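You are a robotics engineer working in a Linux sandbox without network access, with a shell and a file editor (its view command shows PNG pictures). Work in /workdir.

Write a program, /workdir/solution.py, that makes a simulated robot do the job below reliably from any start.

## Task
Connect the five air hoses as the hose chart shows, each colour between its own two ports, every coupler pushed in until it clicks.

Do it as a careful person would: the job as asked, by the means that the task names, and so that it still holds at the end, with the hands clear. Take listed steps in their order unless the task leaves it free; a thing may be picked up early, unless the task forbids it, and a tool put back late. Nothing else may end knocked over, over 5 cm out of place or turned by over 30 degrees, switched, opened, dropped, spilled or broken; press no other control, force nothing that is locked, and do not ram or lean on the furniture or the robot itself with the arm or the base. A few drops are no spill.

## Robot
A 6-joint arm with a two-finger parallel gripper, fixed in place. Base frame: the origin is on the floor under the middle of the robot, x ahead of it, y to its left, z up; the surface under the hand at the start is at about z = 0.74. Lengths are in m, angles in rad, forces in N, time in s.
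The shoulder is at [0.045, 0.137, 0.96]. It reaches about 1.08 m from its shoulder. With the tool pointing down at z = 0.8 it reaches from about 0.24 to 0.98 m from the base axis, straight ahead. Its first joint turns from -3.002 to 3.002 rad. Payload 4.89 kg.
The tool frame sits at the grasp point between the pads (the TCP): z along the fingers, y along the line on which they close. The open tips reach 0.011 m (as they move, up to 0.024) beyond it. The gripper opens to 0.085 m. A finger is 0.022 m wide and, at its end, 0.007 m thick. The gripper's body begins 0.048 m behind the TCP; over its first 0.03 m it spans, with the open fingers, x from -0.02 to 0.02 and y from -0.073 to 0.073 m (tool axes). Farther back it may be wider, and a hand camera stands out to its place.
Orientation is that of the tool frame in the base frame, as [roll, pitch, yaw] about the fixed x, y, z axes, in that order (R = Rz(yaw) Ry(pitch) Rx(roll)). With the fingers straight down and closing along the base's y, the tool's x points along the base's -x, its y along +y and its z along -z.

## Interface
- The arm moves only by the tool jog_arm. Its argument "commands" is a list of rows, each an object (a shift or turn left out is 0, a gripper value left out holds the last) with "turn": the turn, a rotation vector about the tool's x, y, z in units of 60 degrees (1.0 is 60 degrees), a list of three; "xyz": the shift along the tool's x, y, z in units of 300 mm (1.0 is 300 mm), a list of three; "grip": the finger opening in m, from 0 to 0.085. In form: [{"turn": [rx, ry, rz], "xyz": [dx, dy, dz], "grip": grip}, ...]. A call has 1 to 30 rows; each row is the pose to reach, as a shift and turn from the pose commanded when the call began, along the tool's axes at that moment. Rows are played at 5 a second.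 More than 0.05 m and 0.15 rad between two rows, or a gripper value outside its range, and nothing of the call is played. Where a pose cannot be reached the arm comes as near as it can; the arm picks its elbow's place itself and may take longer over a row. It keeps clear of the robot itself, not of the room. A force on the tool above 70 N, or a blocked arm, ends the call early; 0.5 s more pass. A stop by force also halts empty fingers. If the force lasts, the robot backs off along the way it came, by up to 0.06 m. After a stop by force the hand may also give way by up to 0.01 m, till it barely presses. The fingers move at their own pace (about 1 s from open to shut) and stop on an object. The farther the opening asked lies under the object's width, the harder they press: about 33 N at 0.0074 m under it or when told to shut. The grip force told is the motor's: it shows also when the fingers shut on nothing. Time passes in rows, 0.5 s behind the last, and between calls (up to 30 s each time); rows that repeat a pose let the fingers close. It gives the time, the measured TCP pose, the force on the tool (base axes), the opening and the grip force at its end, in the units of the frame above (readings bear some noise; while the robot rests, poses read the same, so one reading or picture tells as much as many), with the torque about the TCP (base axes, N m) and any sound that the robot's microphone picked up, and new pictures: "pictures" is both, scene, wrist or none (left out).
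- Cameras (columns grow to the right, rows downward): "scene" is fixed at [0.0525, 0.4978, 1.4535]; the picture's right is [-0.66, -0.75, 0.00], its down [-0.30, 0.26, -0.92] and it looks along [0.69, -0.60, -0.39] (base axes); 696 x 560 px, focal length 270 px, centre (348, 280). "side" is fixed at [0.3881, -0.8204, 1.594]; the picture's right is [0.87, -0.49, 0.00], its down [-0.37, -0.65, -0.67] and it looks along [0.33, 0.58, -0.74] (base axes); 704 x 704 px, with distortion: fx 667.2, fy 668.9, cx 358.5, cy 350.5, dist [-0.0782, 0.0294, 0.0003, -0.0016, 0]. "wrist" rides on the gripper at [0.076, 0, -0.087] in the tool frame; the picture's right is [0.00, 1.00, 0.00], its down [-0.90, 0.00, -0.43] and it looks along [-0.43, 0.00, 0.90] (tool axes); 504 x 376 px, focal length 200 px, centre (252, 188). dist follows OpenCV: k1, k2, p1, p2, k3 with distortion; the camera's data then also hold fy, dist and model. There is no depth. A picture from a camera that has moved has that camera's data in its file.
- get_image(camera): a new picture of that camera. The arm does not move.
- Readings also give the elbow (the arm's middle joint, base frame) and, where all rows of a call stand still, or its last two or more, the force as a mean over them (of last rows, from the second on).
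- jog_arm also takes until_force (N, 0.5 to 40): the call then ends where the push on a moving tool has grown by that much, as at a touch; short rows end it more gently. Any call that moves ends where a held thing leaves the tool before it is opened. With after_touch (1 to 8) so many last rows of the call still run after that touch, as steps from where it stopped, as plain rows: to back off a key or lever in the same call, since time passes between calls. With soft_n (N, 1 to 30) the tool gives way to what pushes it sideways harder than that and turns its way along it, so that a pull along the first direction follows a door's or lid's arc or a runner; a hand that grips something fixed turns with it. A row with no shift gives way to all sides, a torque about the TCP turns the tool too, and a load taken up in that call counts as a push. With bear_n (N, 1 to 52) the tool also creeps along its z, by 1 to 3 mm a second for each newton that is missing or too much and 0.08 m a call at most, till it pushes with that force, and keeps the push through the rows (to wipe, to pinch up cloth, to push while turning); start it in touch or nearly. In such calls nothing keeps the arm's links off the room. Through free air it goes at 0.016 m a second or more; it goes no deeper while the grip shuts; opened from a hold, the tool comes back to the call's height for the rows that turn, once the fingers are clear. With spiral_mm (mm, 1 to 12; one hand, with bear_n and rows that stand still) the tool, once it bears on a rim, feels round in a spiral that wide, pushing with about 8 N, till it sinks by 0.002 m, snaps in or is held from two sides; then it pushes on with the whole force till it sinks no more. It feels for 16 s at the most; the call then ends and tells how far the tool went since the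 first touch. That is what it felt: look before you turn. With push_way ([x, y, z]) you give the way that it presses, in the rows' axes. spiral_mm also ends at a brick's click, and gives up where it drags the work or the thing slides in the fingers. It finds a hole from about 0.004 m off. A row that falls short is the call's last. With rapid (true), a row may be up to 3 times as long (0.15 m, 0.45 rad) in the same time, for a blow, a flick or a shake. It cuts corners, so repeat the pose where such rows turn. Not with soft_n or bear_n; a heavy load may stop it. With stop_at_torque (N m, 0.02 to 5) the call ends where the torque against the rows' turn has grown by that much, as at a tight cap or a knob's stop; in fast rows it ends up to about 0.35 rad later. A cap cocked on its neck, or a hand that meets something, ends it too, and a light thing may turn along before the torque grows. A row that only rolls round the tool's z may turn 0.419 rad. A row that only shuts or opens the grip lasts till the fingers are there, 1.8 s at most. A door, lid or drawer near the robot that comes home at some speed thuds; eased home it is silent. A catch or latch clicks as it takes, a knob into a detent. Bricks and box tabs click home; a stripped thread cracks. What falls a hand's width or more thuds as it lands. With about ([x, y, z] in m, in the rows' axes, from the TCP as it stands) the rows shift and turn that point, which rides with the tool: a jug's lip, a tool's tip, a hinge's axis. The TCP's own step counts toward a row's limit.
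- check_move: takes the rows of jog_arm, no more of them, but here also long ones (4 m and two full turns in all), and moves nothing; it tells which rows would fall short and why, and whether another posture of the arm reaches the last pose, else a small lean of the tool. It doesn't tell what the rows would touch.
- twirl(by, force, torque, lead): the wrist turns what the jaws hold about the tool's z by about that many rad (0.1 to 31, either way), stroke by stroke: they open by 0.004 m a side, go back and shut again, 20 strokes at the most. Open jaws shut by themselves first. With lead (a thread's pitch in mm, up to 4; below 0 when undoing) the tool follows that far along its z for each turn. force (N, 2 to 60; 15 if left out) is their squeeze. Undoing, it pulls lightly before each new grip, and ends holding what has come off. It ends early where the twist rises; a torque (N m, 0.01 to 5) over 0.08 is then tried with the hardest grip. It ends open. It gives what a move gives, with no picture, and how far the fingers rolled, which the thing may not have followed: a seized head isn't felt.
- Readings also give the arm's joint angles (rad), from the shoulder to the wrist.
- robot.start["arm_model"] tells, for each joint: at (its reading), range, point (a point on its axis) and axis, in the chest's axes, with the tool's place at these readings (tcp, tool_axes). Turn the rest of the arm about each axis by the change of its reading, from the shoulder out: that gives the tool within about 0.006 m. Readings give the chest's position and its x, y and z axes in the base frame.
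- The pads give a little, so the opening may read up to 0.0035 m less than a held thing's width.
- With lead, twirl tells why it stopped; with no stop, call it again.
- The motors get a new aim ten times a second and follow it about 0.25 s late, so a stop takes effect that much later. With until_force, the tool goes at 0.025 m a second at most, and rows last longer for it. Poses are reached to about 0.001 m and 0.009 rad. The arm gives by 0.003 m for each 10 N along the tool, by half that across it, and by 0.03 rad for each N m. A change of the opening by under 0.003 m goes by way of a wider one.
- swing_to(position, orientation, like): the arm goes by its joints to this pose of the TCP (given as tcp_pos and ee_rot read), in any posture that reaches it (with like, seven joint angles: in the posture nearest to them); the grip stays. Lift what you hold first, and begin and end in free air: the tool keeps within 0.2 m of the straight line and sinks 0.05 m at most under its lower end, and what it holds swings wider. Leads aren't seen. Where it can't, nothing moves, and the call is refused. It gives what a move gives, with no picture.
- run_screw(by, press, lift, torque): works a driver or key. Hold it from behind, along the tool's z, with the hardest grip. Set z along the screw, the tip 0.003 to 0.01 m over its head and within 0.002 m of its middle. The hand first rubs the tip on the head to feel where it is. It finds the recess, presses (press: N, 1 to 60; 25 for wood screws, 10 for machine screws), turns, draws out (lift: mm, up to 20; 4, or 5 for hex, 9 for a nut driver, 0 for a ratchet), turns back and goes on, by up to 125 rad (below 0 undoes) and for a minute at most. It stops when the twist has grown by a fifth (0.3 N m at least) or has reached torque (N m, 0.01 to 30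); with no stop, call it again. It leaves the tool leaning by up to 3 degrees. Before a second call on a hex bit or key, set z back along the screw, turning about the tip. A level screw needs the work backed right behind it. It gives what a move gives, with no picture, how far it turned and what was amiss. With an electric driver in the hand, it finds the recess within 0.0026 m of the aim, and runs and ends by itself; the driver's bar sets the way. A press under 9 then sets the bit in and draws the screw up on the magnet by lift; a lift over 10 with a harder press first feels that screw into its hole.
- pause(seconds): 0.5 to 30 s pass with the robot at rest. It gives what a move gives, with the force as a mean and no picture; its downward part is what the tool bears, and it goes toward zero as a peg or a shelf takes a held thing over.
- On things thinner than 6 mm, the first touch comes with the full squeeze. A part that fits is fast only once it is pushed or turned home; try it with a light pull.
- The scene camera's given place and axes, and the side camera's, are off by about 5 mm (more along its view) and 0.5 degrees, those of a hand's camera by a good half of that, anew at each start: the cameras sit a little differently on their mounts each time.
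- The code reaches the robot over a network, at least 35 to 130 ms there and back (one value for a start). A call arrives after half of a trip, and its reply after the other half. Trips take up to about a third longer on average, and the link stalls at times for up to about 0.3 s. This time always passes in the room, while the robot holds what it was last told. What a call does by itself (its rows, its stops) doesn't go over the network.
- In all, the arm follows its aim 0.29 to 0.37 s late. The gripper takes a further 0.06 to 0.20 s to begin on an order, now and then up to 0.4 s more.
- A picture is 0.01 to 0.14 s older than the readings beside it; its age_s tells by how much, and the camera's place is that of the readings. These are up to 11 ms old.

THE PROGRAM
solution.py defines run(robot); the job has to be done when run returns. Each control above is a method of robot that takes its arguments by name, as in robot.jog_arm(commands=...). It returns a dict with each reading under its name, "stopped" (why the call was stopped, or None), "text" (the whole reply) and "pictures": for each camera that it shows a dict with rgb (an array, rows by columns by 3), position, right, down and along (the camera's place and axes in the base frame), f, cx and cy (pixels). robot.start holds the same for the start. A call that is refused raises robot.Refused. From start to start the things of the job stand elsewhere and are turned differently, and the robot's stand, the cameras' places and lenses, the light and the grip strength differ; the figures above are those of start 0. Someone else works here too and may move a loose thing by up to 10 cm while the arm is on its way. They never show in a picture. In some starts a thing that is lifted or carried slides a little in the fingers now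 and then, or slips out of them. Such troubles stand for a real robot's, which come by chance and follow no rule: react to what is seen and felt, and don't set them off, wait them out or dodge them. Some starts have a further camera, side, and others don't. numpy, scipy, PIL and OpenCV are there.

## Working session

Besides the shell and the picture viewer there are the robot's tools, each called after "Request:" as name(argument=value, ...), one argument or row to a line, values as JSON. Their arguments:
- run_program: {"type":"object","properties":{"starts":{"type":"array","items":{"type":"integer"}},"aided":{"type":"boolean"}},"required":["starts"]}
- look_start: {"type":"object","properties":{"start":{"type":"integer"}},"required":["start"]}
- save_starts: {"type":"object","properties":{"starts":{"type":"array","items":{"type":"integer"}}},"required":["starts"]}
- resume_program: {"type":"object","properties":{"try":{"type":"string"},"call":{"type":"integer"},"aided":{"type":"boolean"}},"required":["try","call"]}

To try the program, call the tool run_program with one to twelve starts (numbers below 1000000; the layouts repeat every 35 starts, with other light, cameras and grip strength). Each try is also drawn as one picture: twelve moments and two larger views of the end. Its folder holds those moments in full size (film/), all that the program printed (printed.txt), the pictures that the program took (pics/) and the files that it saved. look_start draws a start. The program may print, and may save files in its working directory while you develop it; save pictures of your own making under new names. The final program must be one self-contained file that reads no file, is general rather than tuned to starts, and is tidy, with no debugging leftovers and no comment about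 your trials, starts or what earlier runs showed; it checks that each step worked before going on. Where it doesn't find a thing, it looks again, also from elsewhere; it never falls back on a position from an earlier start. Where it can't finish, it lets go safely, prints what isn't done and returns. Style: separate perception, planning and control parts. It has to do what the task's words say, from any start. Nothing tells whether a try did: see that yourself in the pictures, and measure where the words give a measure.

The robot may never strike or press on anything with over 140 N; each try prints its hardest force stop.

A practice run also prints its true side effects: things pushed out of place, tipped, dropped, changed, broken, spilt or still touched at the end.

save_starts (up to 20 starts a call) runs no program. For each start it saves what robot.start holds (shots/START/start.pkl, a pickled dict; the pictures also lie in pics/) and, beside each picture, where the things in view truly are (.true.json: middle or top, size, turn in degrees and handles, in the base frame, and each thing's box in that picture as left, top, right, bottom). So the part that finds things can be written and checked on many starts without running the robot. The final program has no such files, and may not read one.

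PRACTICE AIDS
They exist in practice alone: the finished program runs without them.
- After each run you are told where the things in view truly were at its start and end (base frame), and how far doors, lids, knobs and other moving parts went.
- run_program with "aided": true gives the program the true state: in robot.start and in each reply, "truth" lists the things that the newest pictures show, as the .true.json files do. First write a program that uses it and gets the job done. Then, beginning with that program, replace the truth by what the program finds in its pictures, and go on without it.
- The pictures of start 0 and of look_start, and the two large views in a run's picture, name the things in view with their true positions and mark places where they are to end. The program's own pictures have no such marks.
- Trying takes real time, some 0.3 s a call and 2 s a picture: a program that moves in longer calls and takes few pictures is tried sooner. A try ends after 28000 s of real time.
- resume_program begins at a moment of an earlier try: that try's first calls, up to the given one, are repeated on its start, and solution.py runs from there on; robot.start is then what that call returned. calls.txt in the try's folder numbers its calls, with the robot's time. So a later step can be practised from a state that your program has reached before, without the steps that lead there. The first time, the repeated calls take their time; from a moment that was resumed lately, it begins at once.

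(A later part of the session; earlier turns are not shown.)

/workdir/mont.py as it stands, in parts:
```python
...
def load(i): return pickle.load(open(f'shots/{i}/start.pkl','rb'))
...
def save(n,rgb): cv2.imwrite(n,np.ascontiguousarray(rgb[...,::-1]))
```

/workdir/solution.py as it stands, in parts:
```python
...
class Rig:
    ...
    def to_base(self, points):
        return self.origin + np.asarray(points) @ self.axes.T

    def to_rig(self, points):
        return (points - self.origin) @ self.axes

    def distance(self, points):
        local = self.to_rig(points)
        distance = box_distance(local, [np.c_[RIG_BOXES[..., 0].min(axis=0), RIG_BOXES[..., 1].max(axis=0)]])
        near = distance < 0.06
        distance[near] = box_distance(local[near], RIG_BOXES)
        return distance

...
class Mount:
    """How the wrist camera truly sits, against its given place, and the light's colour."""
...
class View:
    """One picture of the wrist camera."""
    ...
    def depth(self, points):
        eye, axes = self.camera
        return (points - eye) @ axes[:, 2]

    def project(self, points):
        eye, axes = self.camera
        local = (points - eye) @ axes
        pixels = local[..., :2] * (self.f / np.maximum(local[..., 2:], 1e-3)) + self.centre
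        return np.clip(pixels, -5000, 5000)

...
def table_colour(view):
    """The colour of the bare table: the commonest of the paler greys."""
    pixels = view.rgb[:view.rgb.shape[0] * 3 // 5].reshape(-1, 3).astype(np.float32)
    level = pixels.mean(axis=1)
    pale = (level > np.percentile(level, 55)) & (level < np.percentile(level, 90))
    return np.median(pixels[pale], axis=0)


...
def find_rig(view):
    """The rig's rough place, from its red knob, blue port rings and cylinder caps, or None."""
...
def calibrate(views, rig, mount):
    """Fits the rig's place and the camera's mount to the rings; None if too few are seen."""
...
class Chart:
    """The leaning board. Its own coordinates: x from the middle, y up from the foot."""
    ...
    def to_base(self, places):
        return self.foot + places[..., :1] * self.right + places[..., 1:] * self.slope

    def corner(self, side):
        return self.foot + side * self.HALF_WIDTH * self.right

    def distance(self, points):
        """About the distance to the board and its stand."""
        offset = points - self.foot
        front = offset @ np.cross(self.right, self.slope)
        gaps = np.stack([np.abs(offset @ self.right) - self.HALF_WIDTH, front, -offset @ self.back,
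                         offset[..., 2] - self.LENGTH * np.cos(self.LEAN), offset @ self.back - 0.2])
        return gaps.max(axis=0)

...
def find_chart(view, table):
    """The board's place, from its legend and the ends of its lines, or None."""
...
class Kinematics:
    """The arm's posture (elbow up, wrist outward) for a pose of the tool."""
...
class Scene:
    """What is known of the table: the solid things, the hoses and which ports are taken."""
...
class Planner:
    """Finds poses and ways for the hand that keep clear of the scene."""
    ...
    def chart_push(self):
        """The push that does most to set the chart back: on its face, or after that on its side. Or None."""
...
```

```bash
cd /workdir && python3 -c "
from PIL import Image
import glob
for s in (1025,1030):
    for f in sorted(glob.glob(f'runs/036_start{s}/film/*')): print(f, Image.open(f).size)
"; ls runs/036_start1025/pics | tail -12; ls runs/036_start1030/pics | tail -12; ls runs/035_start1020
```

```text
runs/036_start1025/film/00_0s.png (640, 400)
runs/036_start1025/film/01_39s.png (640, 400)
runs/036_start1025/film/02_108s.png (640, 400)
runs/036_start1025/film/03_160s.png (640, 400)
runs/036_start1025/film/04_229s.png (640, 400)
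runs/036_start1025/film/05_324s.png (640, 400)
runs/036_start1025/film/06_501s.png (640, 400)
runs/036_start1025/film/07_692s.png (640, 400)
runs/036_start1025/film/08_855s.png (640, 400)
runs/036_start1025/film/09_1002s.png (640, 400)
runs/036_start1025/film/10_1236s.png (640, 400)
runs/036_start1025/film/11_1392s.png (640, 400)
runs/036_start1030/film/00_0s.png (640, 400)
runs/036_start1030/film/01_38s.png (640, 400)
runs/036_start1030/film/02_96s.png (640, 400)
runs/036_start1030/film/03_144s.png (640, 400)
runs/036_start1030/film/04_201s.png (640, 400)
runs/036_start1030/film/05_281s.png (640, 400)
runs/036_start1030/film/06_439s.png (640, 400)
runs/036_start1030/film/07_611s.png (640, 400)
runs/036_start1030/film/08_792s.png (640, 400)
runs/036_start1030/film/09_926s.png (640, 400)
runs/036_start1030/film/10_1085s.png (640, 400)
runs/036_start1030/film/11_1251s.png (640, 400)
830_wrist.json
830_wrist.png
840_wrist.json
840_wrist.png
859_wrist.json
859_wrist.png
862_wrist.json
862_wrist.png
865_wrist.json
865_wrist.png
868_wrist.json
868_wrist.png
780_wrist.json
780_wrist.png
791_wrist.json
791_wrist.png
811_wrist.json
811_wrist.png
814_wrist.json
814_wrist.png
817_wrist.json
817_wrist.png
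820_wrist.json
820_wrist.png
calls.txt
film.png
printed.txt
solution.py
```

```bash
cd /workdir && cat > cm.py <<'EOF'
import json,glob,sys,numpy as np,cv2
import solution as S
from PIL import Image
def view(f,m):
    p=json.load(open(f[:-4]+'.json')); p['rgb']=np.array(Image.open(f).convert('RGB'))
    return S.View(p,None,0.05,m)
for d in sys.argv[1:]:
    fs=sorted(glob.glob(d+'/pics/*_wrist.png'),key=lambda f:int(f.split('/')[-1].split('_')[0]))
    m=S.Mount(); V=[view(f,m) for f in fs]
    m.white=S.table_colour(V[1])
    rough=S.find_rig(V[1]); n=len(S.CALIBRATION_VIEWS)
    rig=S.calibrate(V[2:2+n],rough,m)
    print(d,'table',rig.table)
    home=S.find_chart(V[2+n],rig.table)
    print(' home',home.middle.round(4),np.degrees(home.yaw).round(1))
    for f,v in zip(fs,V):
        px=v.project(home.to_base(np.vstack([S.Chart.LEGEND,S.Chart.WIRES])))
        if (v.depth(home.middle)>0.1) and ((px>0)&(px<[504,376])).all():
            c=S.find_chart(v,rig.table)
            if c: print('  ',f.split('/')[-1],'shift %.1f mm'%(1e3*np.linalg.norm(c.middle-home.middle)),'turn %.1f'%np.degrees(c.yaw-home.yaw), 'corners',[round(1e3*np.linalg.norm(c.corner(s)-home.corner(s))) for s in(-1,1)])
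EOF
python3 cm.py runs/036_start1025 runs/036_start1030
python3 -c "
from PIL import Image
import glob
o=Image.new('RGB',(1280,800))
for j,s in enumerate((1025,1030)):
    f=sorted(glob.glob(f'runs/036_start{s}/film/*'))
    o.paste(Image.open(f[0]),(0,400*j)); o.paste(Image.open(f[-1]),(640,400*j))
o.save('v/chart_ends.png')"
```

```text
runs/036_start1025 table 0.7401293026393777
 home [ 1.0903 -0.0478  0.7421] -92.7
   014_wrist.png shift 3.6 mm turn -1.0 corners [1, 7]
   025_wrist.png shift 0.0 mm turn 0.0 corners [0, 0]
   067_wrist.png shift 1.0 mm turn -0.3 corners [0, 2]
   095_wrist.png shift 17.6 mm turn -3.6 corners [3, 30]
   134_wrist.png shift 70.0 mm turn 12.8 corners [116, 24]
   161_wrist.png shift 10.2 mm turn -1.6 corners [4, 15]
   197_wrist.png shift 9.1 mm turn -1.2 corners [4, 13]
runs/036_start1030 table 0.7402819161484857
 home [ 1.0574 -0.3774  0.7423] -75.0
   003_wrist.png shift 1.6 mm turn -0.4 corners [1, 3]
   014_wrist.png shift 0.3 mm turn -1.5 corners [6, 6]
   025_wrist.png shift 0.0 mm turn 0.0 corners [0, 0]
   036_wrist.png shift 3.8 mm turn -0.1 corners [4, 4]
   046_wrist.png shift 2.6 mm turn 0.2 corners [2, 2]
   067_wrist.png shift 0.4 mm turn -0.1 corners [1, 1]
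   078_wrist.png shift 3.7 mm turn 0.0 corners [4, 4]
   088_wrist.png shift 1.6 mm turn 0.2 corners [1, 2]
   106_wrist.png shift 0.5 mm turn -0.1 corners [1, 1]
   126_wrist.png shift 2.0 mm turn 0.1 corners [2, 2]
   144_wrist.png shift 76.9 mm turn -13.8 corners [24, 125]
   154_wrist.png shift 76.6 mm turn -13.7 corners [23, 123]
   160_wrist.png shift 77.5 mm turn -13.6 corners [25, 125]
   164_wrist.png shift 81.6 mm turn -15.1 corners [25, 134]
   181_wrist.png shift 144.8 mm turn -35.2 corners [23, 267]
   184_wrist.png shift 149.9 mm turn -36.4 corners [24, 276]
   187_wrist.png shift 145.8 mm turn -35.7 corners [23, 270]
   190_wrist.png shift 145.0 mm turn -35.5 corners [19, 267]
   197_wrist.png shift 145.9 mm turn -35.5 corners [24, 270]
   200_wrist.png shift 148.9 mm turn -36.3 corners [25, 276]
   207_wrist.png shift 144.8 mm turn -35.1 corners [23, 267]
   213_wrist.png shift 145.6 mm turn -35.7 corners [22, 269]
   223_wrist.png shift 146.1 mm turn -35.2 corners [23, 268]
   226_wrist.png shift 144.5 mm turn -35.1 corners [24, 267]
   242_wrist.png shift 142.9 mm turn -36.4 corners [19, 268]
   248_wrist.png shift 143.8 mm turn -37.0 corners [20, 271]
   258_wrist.png shift 143.6 mm turn -36.3 corners [19, 269]
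   261_wrist.png shift 142.7 mm turn -36.3 corners [21, 269]
   268_wrist.png shift 42.3 mm turn -17.2 corners [76, 52]
   277_wrist.png shift 47.2 mm turn -17.4 corners [80, 51]
   284_wrist.png shift 41.7 mm turn -17.2 corners [76, 52]
   287_wrist.png shift 43.7 mm turn -16.0 corners [75, 46]
   392_wrist.png shift 40.6 mm turn -17.1 corners [75, 51]
   461_wrist.png shift 54.5 mm turn -29.7 corners [105, 110]
   590_wrist.png shift 47.1 mm turn -17.3 corners [80, 51]
   596_wrist.png shift 40.5 mm turn -17.2 corners [75, 52]
   600_wrist.png shift 41.2 mm turn -17.3 corners [76, 52]
   716_wrist.png shift 40.7 mm turn -17.2 corners [76, 51]
   817_wrist.png shift 43.9 mm turn -17.6 corners [80, 51]
```

View /workdir/v/chart_ends.png

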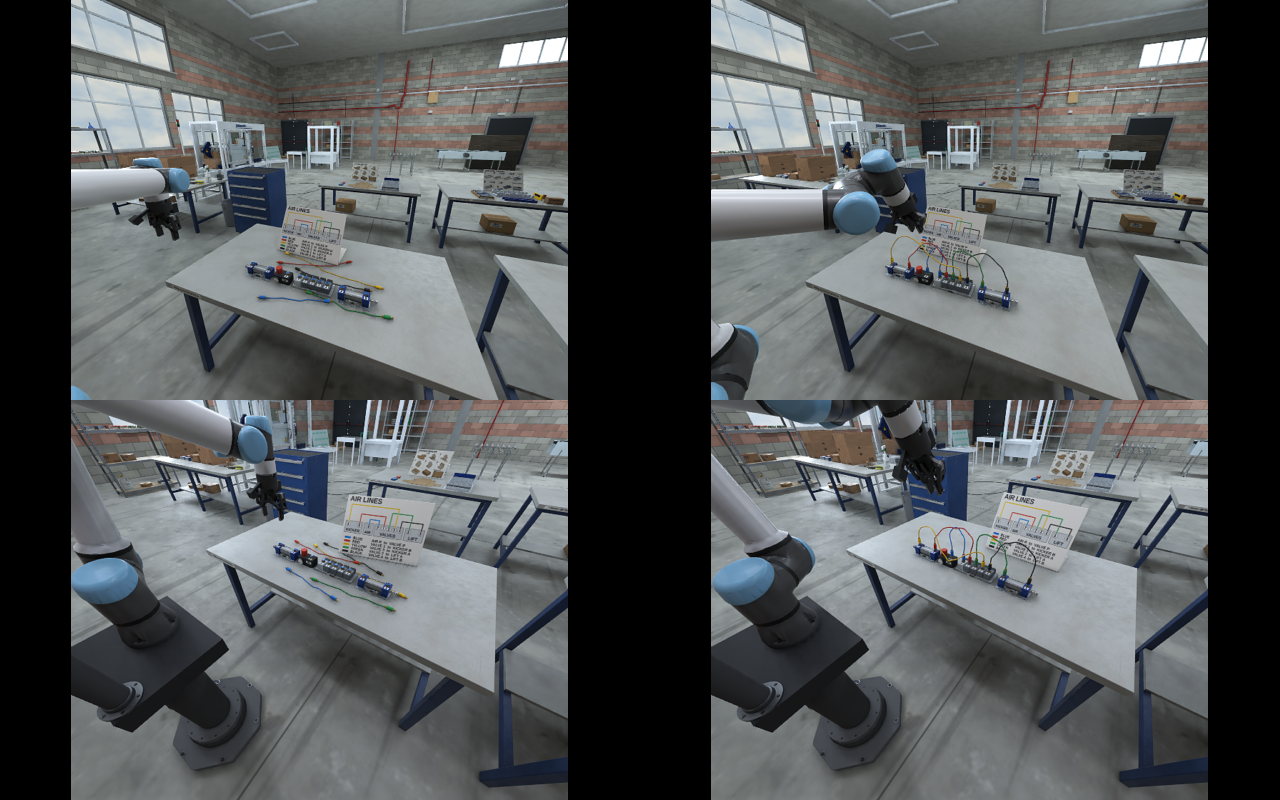

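```bash
cd /workdir && sed -n 1268,1302p solution.py && sed -n 1402,1468p solution.py && sed -n 1745,1786p solution.py && sed -n 1940,1975p solution.py
```

```text
    # ---- Pushing with the finger tips ------------------------------------------------

    def push(self, start, end):
        """The poses that take the lowest edge of the fingers down to start and on to end, or None."""
        pivot, hoses = unit(np.cross(start - self.kinematics.shoulder, UP)), self.scene.hoses()
        for lean, aside, spin in product((0.5, 0.7, 0.9), (0, 0.3, -0.3), (0, 1.4, -1.4, 2.4, -2.4)):
            R = turn(aside * UP) @ turn(lean * pivot) @ turn(spin * UP) @ FINGERS_DOWN
            tips = finger_tips(Pose(np.zeros(3), R), PUSH_OPENING)
            edge = np.r_[finger_reach(PUSH_OPENING) * R[:2, 2], tips[:, 2].min()]
            poses = [Pose(place - edge, R) for place in (start + 0.03 * UP, start, end)]
            if self.kinematics.reaches(poses[-1]) and np.min(self.room(poses[:2], PUSH_OPENING, hoses)) > 0.003:
                return poses
        return None

    def chart_push(self):
        """The push that does most to set the chart back: on its face, or after that on its side. Or None."""
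        chart, home, pushes = self.scene.chart, self.scene.chart_at_first, []
        for side, place, share in product((-1, 1), (0.85, 0.6, 0.35), (1, 0.8, 0.6)):
            drift = (chart.corner(-side) - home.corner(-side)) @ home.right * home.right
            start = chart.corner(side * place)
            way = share * (home.corner(side * place) + drift - start)
            if way @ chart.back > 0.015:
                start = start + 0.022 * UP
                pushes.append((way @ chart.back, start - 0.02 * chart.back, start + way + 0.007 * chart.back))
        drift = (chart.middle - home.middle) @ chart.right
        if abs(drift) > 0.022:
            out, edge = np.sign(drift) * chart.right, chart.corner(np.sign(drift)) + 0.025 * chart.back + 0.012 * UP
            pushes.append((0, edge + 0.035 * out, edge + (0.009 - abs(drift)) * out))
        pushes = (self.push(start, end) for _, start, end in sorted(pushes, key=lambda push: -push[0]))
        return next((push + push[:1] for push in pushes if push), None)

    # ---- Bringing a coupler to its port ----------------------------------------------

    def lay_at(self, coupler, port, out):


class Jam:
    """Plans for a hose that is jammed in the fold between the chart's board and its base.

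    The chart is so light that it follows any pull. So the end that comes out at its side is brought
    forward and then levered out: the hand tilts, and holds the board's edge back with its body.
    Places are x out from the corner and y back from the fold.
    """

    def __init__(self, planner, colour, line):
        scene, side = planner.scene, planner.scene.caught[colour]
        self.planner, self.colour, self.table = planner, colour, scene.rig.table
        self.out, self.back, self.corner = side * scene.chart.right, scene.chart.back, scene.chart.corner(side)
        self.astray = self.corner - scene.chart_at_first.corner(side)
        self.line = max(line, line[::-1], key=lambda way: way[0] @ self.out)
        self.x, self.y = np.array([self.out, self.back]) @ (self.line - self.corner).T
        self.fold = self.line[np.argmax((self.x < 0) & (self.y < 0))]

    def place(self, x, y, height):
        return np.r_[(self.corner + x * self.out + y * self.back)[:2], self.table + height]

    def lever(self):
        costs = np.where((self.x > 0.013) & (self.x < 0.05) & (self.y < 0.04), 40 * self.x, np.inf)
        return self.planner.tow(self.colour, self.line, costs, self._stroke, -np.inf)

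    def _stroke(self, _, pose):
        """Tilts the hand against the board's edge as the tips draw away; then sweeps the hose forward."""
        upright = np.array([self.out, np.cross(self.out, UP), -UP]).T
        stub = (pose.p + finger_reach(0.005) * pose.R[:, 2] - self.corner) @ self.out
        tilts = np.array([0.15, 0.3, 0.45, 0.6, 0.3, 0.1])
        pulls = np.maximum.accumulate(np.maximum(stub, 0.01 + 0.095 * np.sin(tilts)))
        for roll in (0.05, 0.1, 0.15, 0.2) if pose.R[:, 0] @ self.out > 0 and stub < 0.045 else ():
            turns = turn(np.outer(tilts, np.cross(self.out, UP))) @ turn(roll * np.cross(self.back, UP)) @ upright
            tips = [self.place(pull, 0.015 + 0.03 * roll, 0.004 + 0.012 * tilt) for tilt, pull in zip(tilts, pulls)]
            tips[-1] = self.place(pulls[-1] - 0.015, -0.03, 0.005)
            path = [Pose(tip - finger_reach(0.005) * R[:, 2], R) for tip, R in zip(tips, turns)]
            if min(map(self.planner.kinematics.slack, path)) > -0.005:
                return path
        return None

    def swing(self):
        """For an end that points backward: a tow that swings it forward about the fold. Or None."""
        steep = self.y[np.argmax(self.x < 0.025)] > 0.022
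        costs = np.where((self.x > 0.015) & steep, -5 * self.x, np.inf)
        return self.planner.tow(self.colour, self.line, costs, self._arc)

    def _arc(self, index, pose):
        spoke = self.line[index] - self.fold
        angle = (np.arctan2(spoke @ self.back, spoke @ self.out) + 0.3) * np.cross(self.back, self.out)
        return [Pose(self.fold + R @ (pose.p - self.fold) + 0.005 * UP, R @ pose.R)
                for R in turn(np.outer([0, 0.5, 1], angle))]

    def rake(self):
        """For an end that cannot be pinched: a push that sweeps it forward, and the chart with it. Or None."""
        outside = [(x, y) for x, y in zip(self.x[::-1], self.y[::-1]) if 0.025 < x < 0.06]
        starts = [(x, y + gap) for x, y in outside for gap in (0.025, 0.035)]
        pushes = (self.planner.push(self.place(x, y, 0.0015), self.place(x + 0.01, -0.035, 0.0015)) for x, y in starts)
        return next(filter(None, pushes), None) if self.astray @ self.back > -0.055 else None


# ======================================================================================
# Control
# ======================================================================================

COMPLIANCE = 0.00042

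        self.let_go()

    def let_go(self):
        self.arm.set_grip(TRAVEL_OPENING)
        self.arm.shift(0.05 * UP, step=0.02)

    def push(self, poses):
        """Pushes something along the table with the shut fingers, and draws them back."""
        if not self.go(poses[0], PUSH_OPENING):
            raise Setback("there is no way to begin the push")
        self.arm.move(*poses[1:3], step=0.02, until_force=8)
        self.arm.move(*poses[3:] or [moved(self.arm.pose, -0.05 * self.arm.pose.R[:, 2])], step=0.02)

    def lever(self, tow):
        """Levers a hose along the chart's fold; the last two poses are reached even if the stroke is cut short."""
        self.pinch(tow)
        self.arm.move(*tow.path[:-2], step=0.02, until_force=18)
        self.arm.move(*tow.path[-2:], step=0.02)
        self.let_go()

    def free_hose(self, colour, line):
        """Takes the next step to get a hose out from under the chart."""
        self.scene.chart_handled += 1
        jam = Jam(self.planner, colour, line)
        for plan, action in ((jam.lever, self.lever), (jam.swing, self.tow), (jam.rake, self.push)):
            if move := self.scene.chart_handled <= self.TRIES and plan():
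                return action(move)
        if not self.set_chart_back():
            self.tries[colour] += 6
            raise Setback("a hose is caught under the chart")

    def set_chart_back(self):
        """Gives the chart a push toward its place if the robot has moved it; False if there is nothing to do."""
        push = self.scene.chart_handled and self.tows["chart"] < self.TRIES and self.planner.chart_push()
        if push:
            self.tows["chart"] += 1
            self.push(push)
        return bool(push)

    # ---- One end of a hose -----------------------------------------------------------

    def pick(self, views, coupler):
                return coupler
        return None

    def step(self, colours):
        """Does the next thing for the unfinished hoses.

        Standing hoses bar the way to the back of the row. So of those that lie there, the one for the
        row's far end is connected first of all, after the others have been fetched.
        """
        scene, planner = self.scene, self.planner
        for colour in filter(scene.ends_in, colours):
            return self.finish_hose(colour)
        if self.surveys and not scene.seated:
            self.check_chart()
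        views, lines = self.survey()
        for colour in colours:
            if colour not in lines:
                self.tries[colour] += 4
                raise Setback("a hose is not to be seen")
        caught = [colour for colour in colours if colour in scene.caught]
        if not caught and self.set_chart_back():
            return None
        far_in = [colour for colour in colours
                  if scene.is_far_in(lines[colour]) and self.tows[colour] < self.TOWS and colour not in caught]
        first = max(colours, key=scene.wiring.get)
        if first in far_in and not scene.seated and self.tries[first] + self.tows[first] < 5:
            far_in.remove(first)
            colours = [first]
        for plan, colour in product((planner.fetch, planner.loosen), far_in[::-1]):
            tow = plan(colour, lines[colour])
            if tow:
                return self.tow(tow)
        for colour in caught:
            return self.free_hose(colour, lines[colour])
        return self.begin_hose(colours[0], views, lines[colours[0]])
```

```bash
cd /workdir; ls shots | head -50; python3 - <<'EOF'
import json,glob
for f in glob.glob('shots/15/pics/*.true.json')+glob.glob('shots/15/*.true.json'):
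    T=json.load(open(f))
    T=T if isinstance(T,list) else T.get('things',T)
    print(f,[t['name'] for t in T])
    for t in T:
        if 'chart' in t['name']: print(t)
EOF
```

```text
0
1
10
11
12
13
14
15
16
17
18
19
2
20
21
22
23
24
25
26
27
28
29
3
30
31
32
33
34
4
5
6
7
8
9
shots/15/pics/000_wrist.true.json ['blue hose', 'blue coupler', 'blue coupler', 'red hose', 'red coupler', 'red coupler', 'yellow hose', 'yellow coupler', 'yellow coupler', 'green hose', 'green coupler', 'green coupler', 'black hose', 'black coupler', 'black coupler']
shots/15/pics/000_side.true.json ['blue hose', 'blue coupler', 'blue coupler', 'red hose', 'red coupler', 'red coupler', 'yellow hose', 'yellow coupler', 'yellow coupler', 'green hose', 'green coupler', 'green coupler', 'black hose', 'black coupler', 'black coupler']
shots/15/pics/000_scene.true.json ['blue hose', 'blue coupler', 'blue coupler', 'red hose', 'red coupler', 'red coupler', 'yellow hose', 'yellow coupler', 'yellow coupler', 'green hose', 'green coupler', 'green coupler', 'black hose', 'black coupler', 'black coupler']
```

```bash
cd /workdir; python3 - <<'EOF'
import json,glob
n=0
for f in sorted(glob.glob('shots/*/pics/*.true.json')):
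    T=json.load(open(f))
    T=T if isinstance(T,list) else T.get('things',T)
    for t in T:
        if 'chart' in t['name'] and n<3: print(f,t); n+=1
EOF
cat > cm2.py <<'EOF'
import json,glob,sys,numpy as np,cv2,pickle
import solution as S
from PIL import Image
def view(f,m):
    p=json.load(open(f[:-4]+'.json')); p['rgb']=np.array(Image.open(f).convert('RGB'))
    return S.View(p,None,0.05,m)
d='runs/036_start1030'
fs=sorted(glob.glob(d+'/pics/*_wrist.png'),key=lambda f:int(f.split('/')[-1].split('_')[0]))
m=S.Mount(); V=[view(f,m) for f in fs[:10]]
m.white=S.table_colour(V[1]); rough=S.find_rig(V[1]); n=len(S.CALIBRATION_VIEWS)
rig=S.calibrate(V[2:2+n],rough,m); home=S.find_chart(V[2+n],rig.table)
C={}
for k in (144,181,223,242,268,284,596,716,817):
    c=S.find_chart(view(f'{d}/pics/{k}_wrist.png',m),rig.table); C[k]=c
    print(k,'turn %.1f'%np.degrees(c.yaw-home.yaw),{b:round(1e3*np.linalg.norm(c.foot+b*c.back-home.foot-b*home.back)) for b in (0,0.05,0.076,0.097,0.12)},
      'corners(right,back)',[(1e3*np.array([home.right,home.back])@(c.corner(s)-home.corner(s))).round() for s in(-1,1)])
pickle.dump((rig,home,C),open('cm1030.pkl','wb'))
EOF
python3 cm2.py; sed -n 225,300p runs/036_start1030/calls.txt | cut -c1-100
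```

```text
144 turn -13.8 {0: 74, 0.05: 75, 0.076: 76, 0.097: 77, 0.12: 79} corners(right,back) [array([ -6., -23.]), array([ -18., -123.])]
181 turn -35.2 {0: 141, 0.05: 140, 0.076: 142, 0.097: 145, 0.12: 149} corners(right,back) [array([-22.,  -6.]), array([ -99., -248.])]
223 turn -35.2 {0: 142, 0.05: 141, 0.076: 143, 0.097: 146, 0.12: 151} corners(right,back) [array([-22.,  -7.]), array([ -98., -249.])]
242 turn -36.4 {0: 138, 0.05: 137, 0.076: 140, 0.097: 143, 0.12: 148} corners(right,back) [array([-19.,   1.]), array([-101., -249.])]
268 turn -17.2 {0: 17, 0.05: 29, 0.076: 36, 0.097: 42, 0.12: 49} corners(right,back) [array([23., 73.]), array([  4., -52.])]
284 turn -17.2 {0: 16, 0.05: 29, 0.076: 36, 0.097: 42, 0.12: 48} corners(right,back) [array([22., 73.]), array([  3., -52.])]
596 turn -17.2 {0: 15, 0.05: 27, 0.076: 35, 0.097: 40, 0.12: 47} corners(right,back) [array([21., 72.]), array([  2., -52.])]
716 turn -17.2 {0: 16, 0.05: 28, 0.076: 35, 0.097: 41, 0.12: 47} corners(right,back) [array([21., 73.]), array([  2., -51.])]
817 turn -17.6 {0: 19, 0.05: 31, 0.076: 38, 0.097: 44, 0.12: 51} corners(right,back) [array([24., 77.]), array([  4., -51.])]
225 357.9 s jog_arm
226 358.9 s pause
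227 358.9 s get_image
228 362.0 s jog_arm
229 372.1 s jog_arm
230 375.3 s jog_arm
231 378.3 s jog_arm
232 379.3 s pause
233 379.4 s get_image
234 382.6 s jog_arm
235 383.7 s pause
236 383.7 s get_image
237 386.4 s jog_arm
238 387.4 s pause
239 387.5 s get_image
240 390.2 s jog_arm
241 391.2 s pause
242 391.2 s get_image
243 393.3 s jog_arm
244 394.4 s pause
245 394.4 s get_image
246 396.9 s jog_arm
247 397.9 s pause
248 398.0 s get_image
249 400.2 s jog_arm
250 401.3 s pause
251 401.3 s get_image
252 406.1 s jog_arm
253 407.1 s pause
254 407.1 s get_image
255 409.1 s jog_arm
256 410.2 s pause
257 410.2 s get_image
258 413.1 s jog_arm
259 414.1 s pause
260 414.2 s get_image
261 416.0 s jog_arm
262 417.1 s pause
263 417.1 s get_image
264 421.7 s jog_arm
265 422.8 s pause
266 422.8 s get_image
267 424.8 s jog_arm
268 426.3 s jog_arm
269 428.4 s jog_arm
270 429.6 s jog_arm
271 435.0 s jog_arm
272 439.3 s jog_arm
273 440.9 s pause
274 446.8 s jog_arm
275 451.7 s jog_arm
276 452.8 s pause
277 452.8 s get_image
278 454.2 s jog_arm
279 455.1 s jog_arm
280 456.1 s jog_arm
281 459.6 s jog_arm
282 460.6 s pause
283 461.5 s jog_arm
284 462.6 s pause
285 463.5 s jog_arm
286 464.6 s pause
287 467.0 s jog_arm
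288 468.0 s pause
289 469.0 s jog_arm
290 470.0 s pause
291 471.8 s jog_arm
292 474.3 s jog_arm
293 476.9 s jog_arm
294 478.0 s pause
295 478.0 s get_image
296 479.9 s jog_arm
297 480.9 s pause
298 480.9 s get_image
299 482.8 s jog_arm
300 483.9 s pause
```

```bash
cd /workdir && python3 -c "
from PIL import Image, ImageDraw
o=Image.new('RGB',(1512,752))
for i,k in enumerate(('025','144','181','242','268','817')):
    im=Image.open(f'runs/036_start1030/pics/{k}_wrist.png').convert('RGB'); ImageDraw.Draw(im).text((5,5),k,fill=(255,0,255))
    o.paste(im,(504*(i%3),376*(i//3)))
o.save('v/chart1030.png')"
```

```text
(no output)
```

View /workdir/v/chart1030.png

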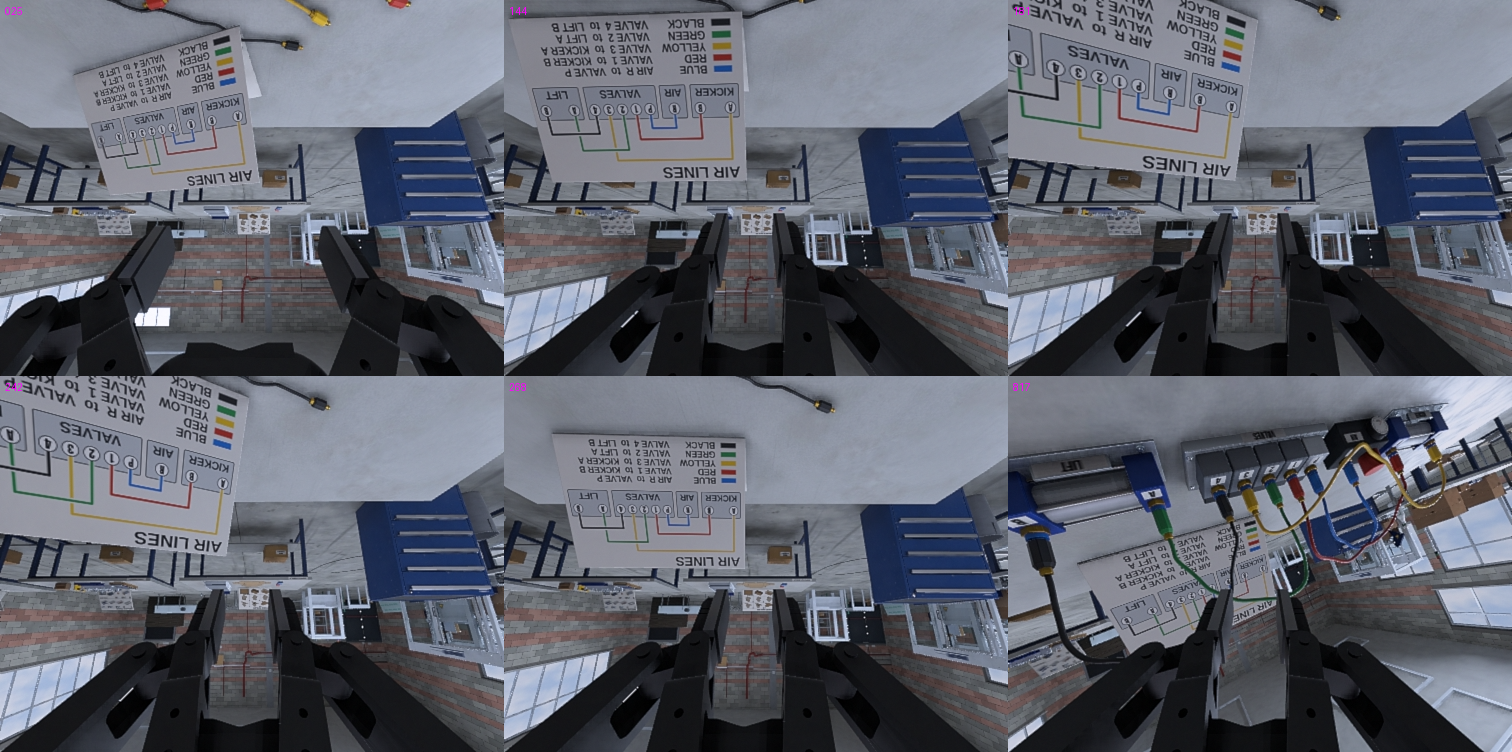

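```bash
cd /workdir && cat > cm3.py <<'EOF'
import pickle,numpy as np
import solution as S
from itertools import product
rig,home,C=pickle.load(open('cm1030.pkl','rb'))
st=pickle.load(open('shots/15/start.pkl','rb'))
K=S.Kinematics(st); print('shoulder',K.shoulder)
sc=S.Scene(rig,home,dict(blue=(2,3),red=(1,4),yellow=(0,6),green=(5,8),black=(7,9)))
P=S.Planner(K,None,sc)
for k in (242,268):
    sc.chart=c=C[k]
    p=P.chart_push()
    print(k,None if p is None else [(q.p.round(3), (np.array([c.right,c.back])@(q.p-c.foot)).round(3)) for q in p[1:3]])
    for place in (0.85,0.6,0.35): print('  place',place,'dist now',np.linalg.norm(c.corner(place)-K.shoulder).round(3),'home',np.linalg.norm(home.corner(place)-K.shoulder).round(3))
    print('  right corner in rig',rig.to_rig(c.corner(1)).round(3),'rig dist',rig.distance(c.corner(1)))
EOF
python3 cm3.py; ls runs/*/log.pkl | wc -l; ls -d runs/02[89]* runs/03[0-3]* | awk -F_start '{l=$2%35; if(l==5||l==10||l==15) print $0, l}'; ls runs/031_start400 runs/029_start330; du -sh runs; df -h . | tail -1; nproc
```

```text
shoulder [0.06 0.   0.96]
242 [(array([ 0.77 , -0.43 ,  0.792]), array([ 0.071, -0.035])), (array([ 0.971, -0.449,  0.792]), array([0.016, 0.159]))]
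  place 0.85 dist now 0.914 home 1.131
  place 0.6 dist now 0.902 home 1.095
  place 0.35 dist now 0.892 home 1.06
63
runs/028_start145 5
runs/028_start155 15
runs/028_start180 5
runs/028_start185 10
runs/028_start190 15
runs/029_start285 5
runs/029_start290 10
runs/029_start295 15
runs/029_start320 5
runs/029_start325 10
runs/029_start330 15
runs/030_start365 15
runs/031_start355 5
runs/031_start360 10
runs/031_start400 15
runs/029_start330:
cal.pkl
calls.txt
chart.pkl
film.png
log.txt
printed.txt
solution.py

runs/031_start400:
cal.pkl
calls.txt
chart.pkl
film.png
log.txt
printed.txt
solution.py
1.7G	runs
/dev/vda        252G  3.9G   78G   5% /
2Traceback (most recent call last):
  File "/workdir/cm3.py", line 14, in <module>
    print('  right corner in rig',rig.to_rig(c.corner(1)).round(3),'rig dist',rig.distance(c.corner(1)))
                                                                              ~~~~~~~~~~~~^^^^^^^^^^^^^
  File "/workdir/solution.py", line 135, in distance
    distance[near] = box_distance(local[near], RIG_BOXES)
    ~~~~~~~~^^^^^^
TypeError: 'numpy.float64' object does not support item assignment
```

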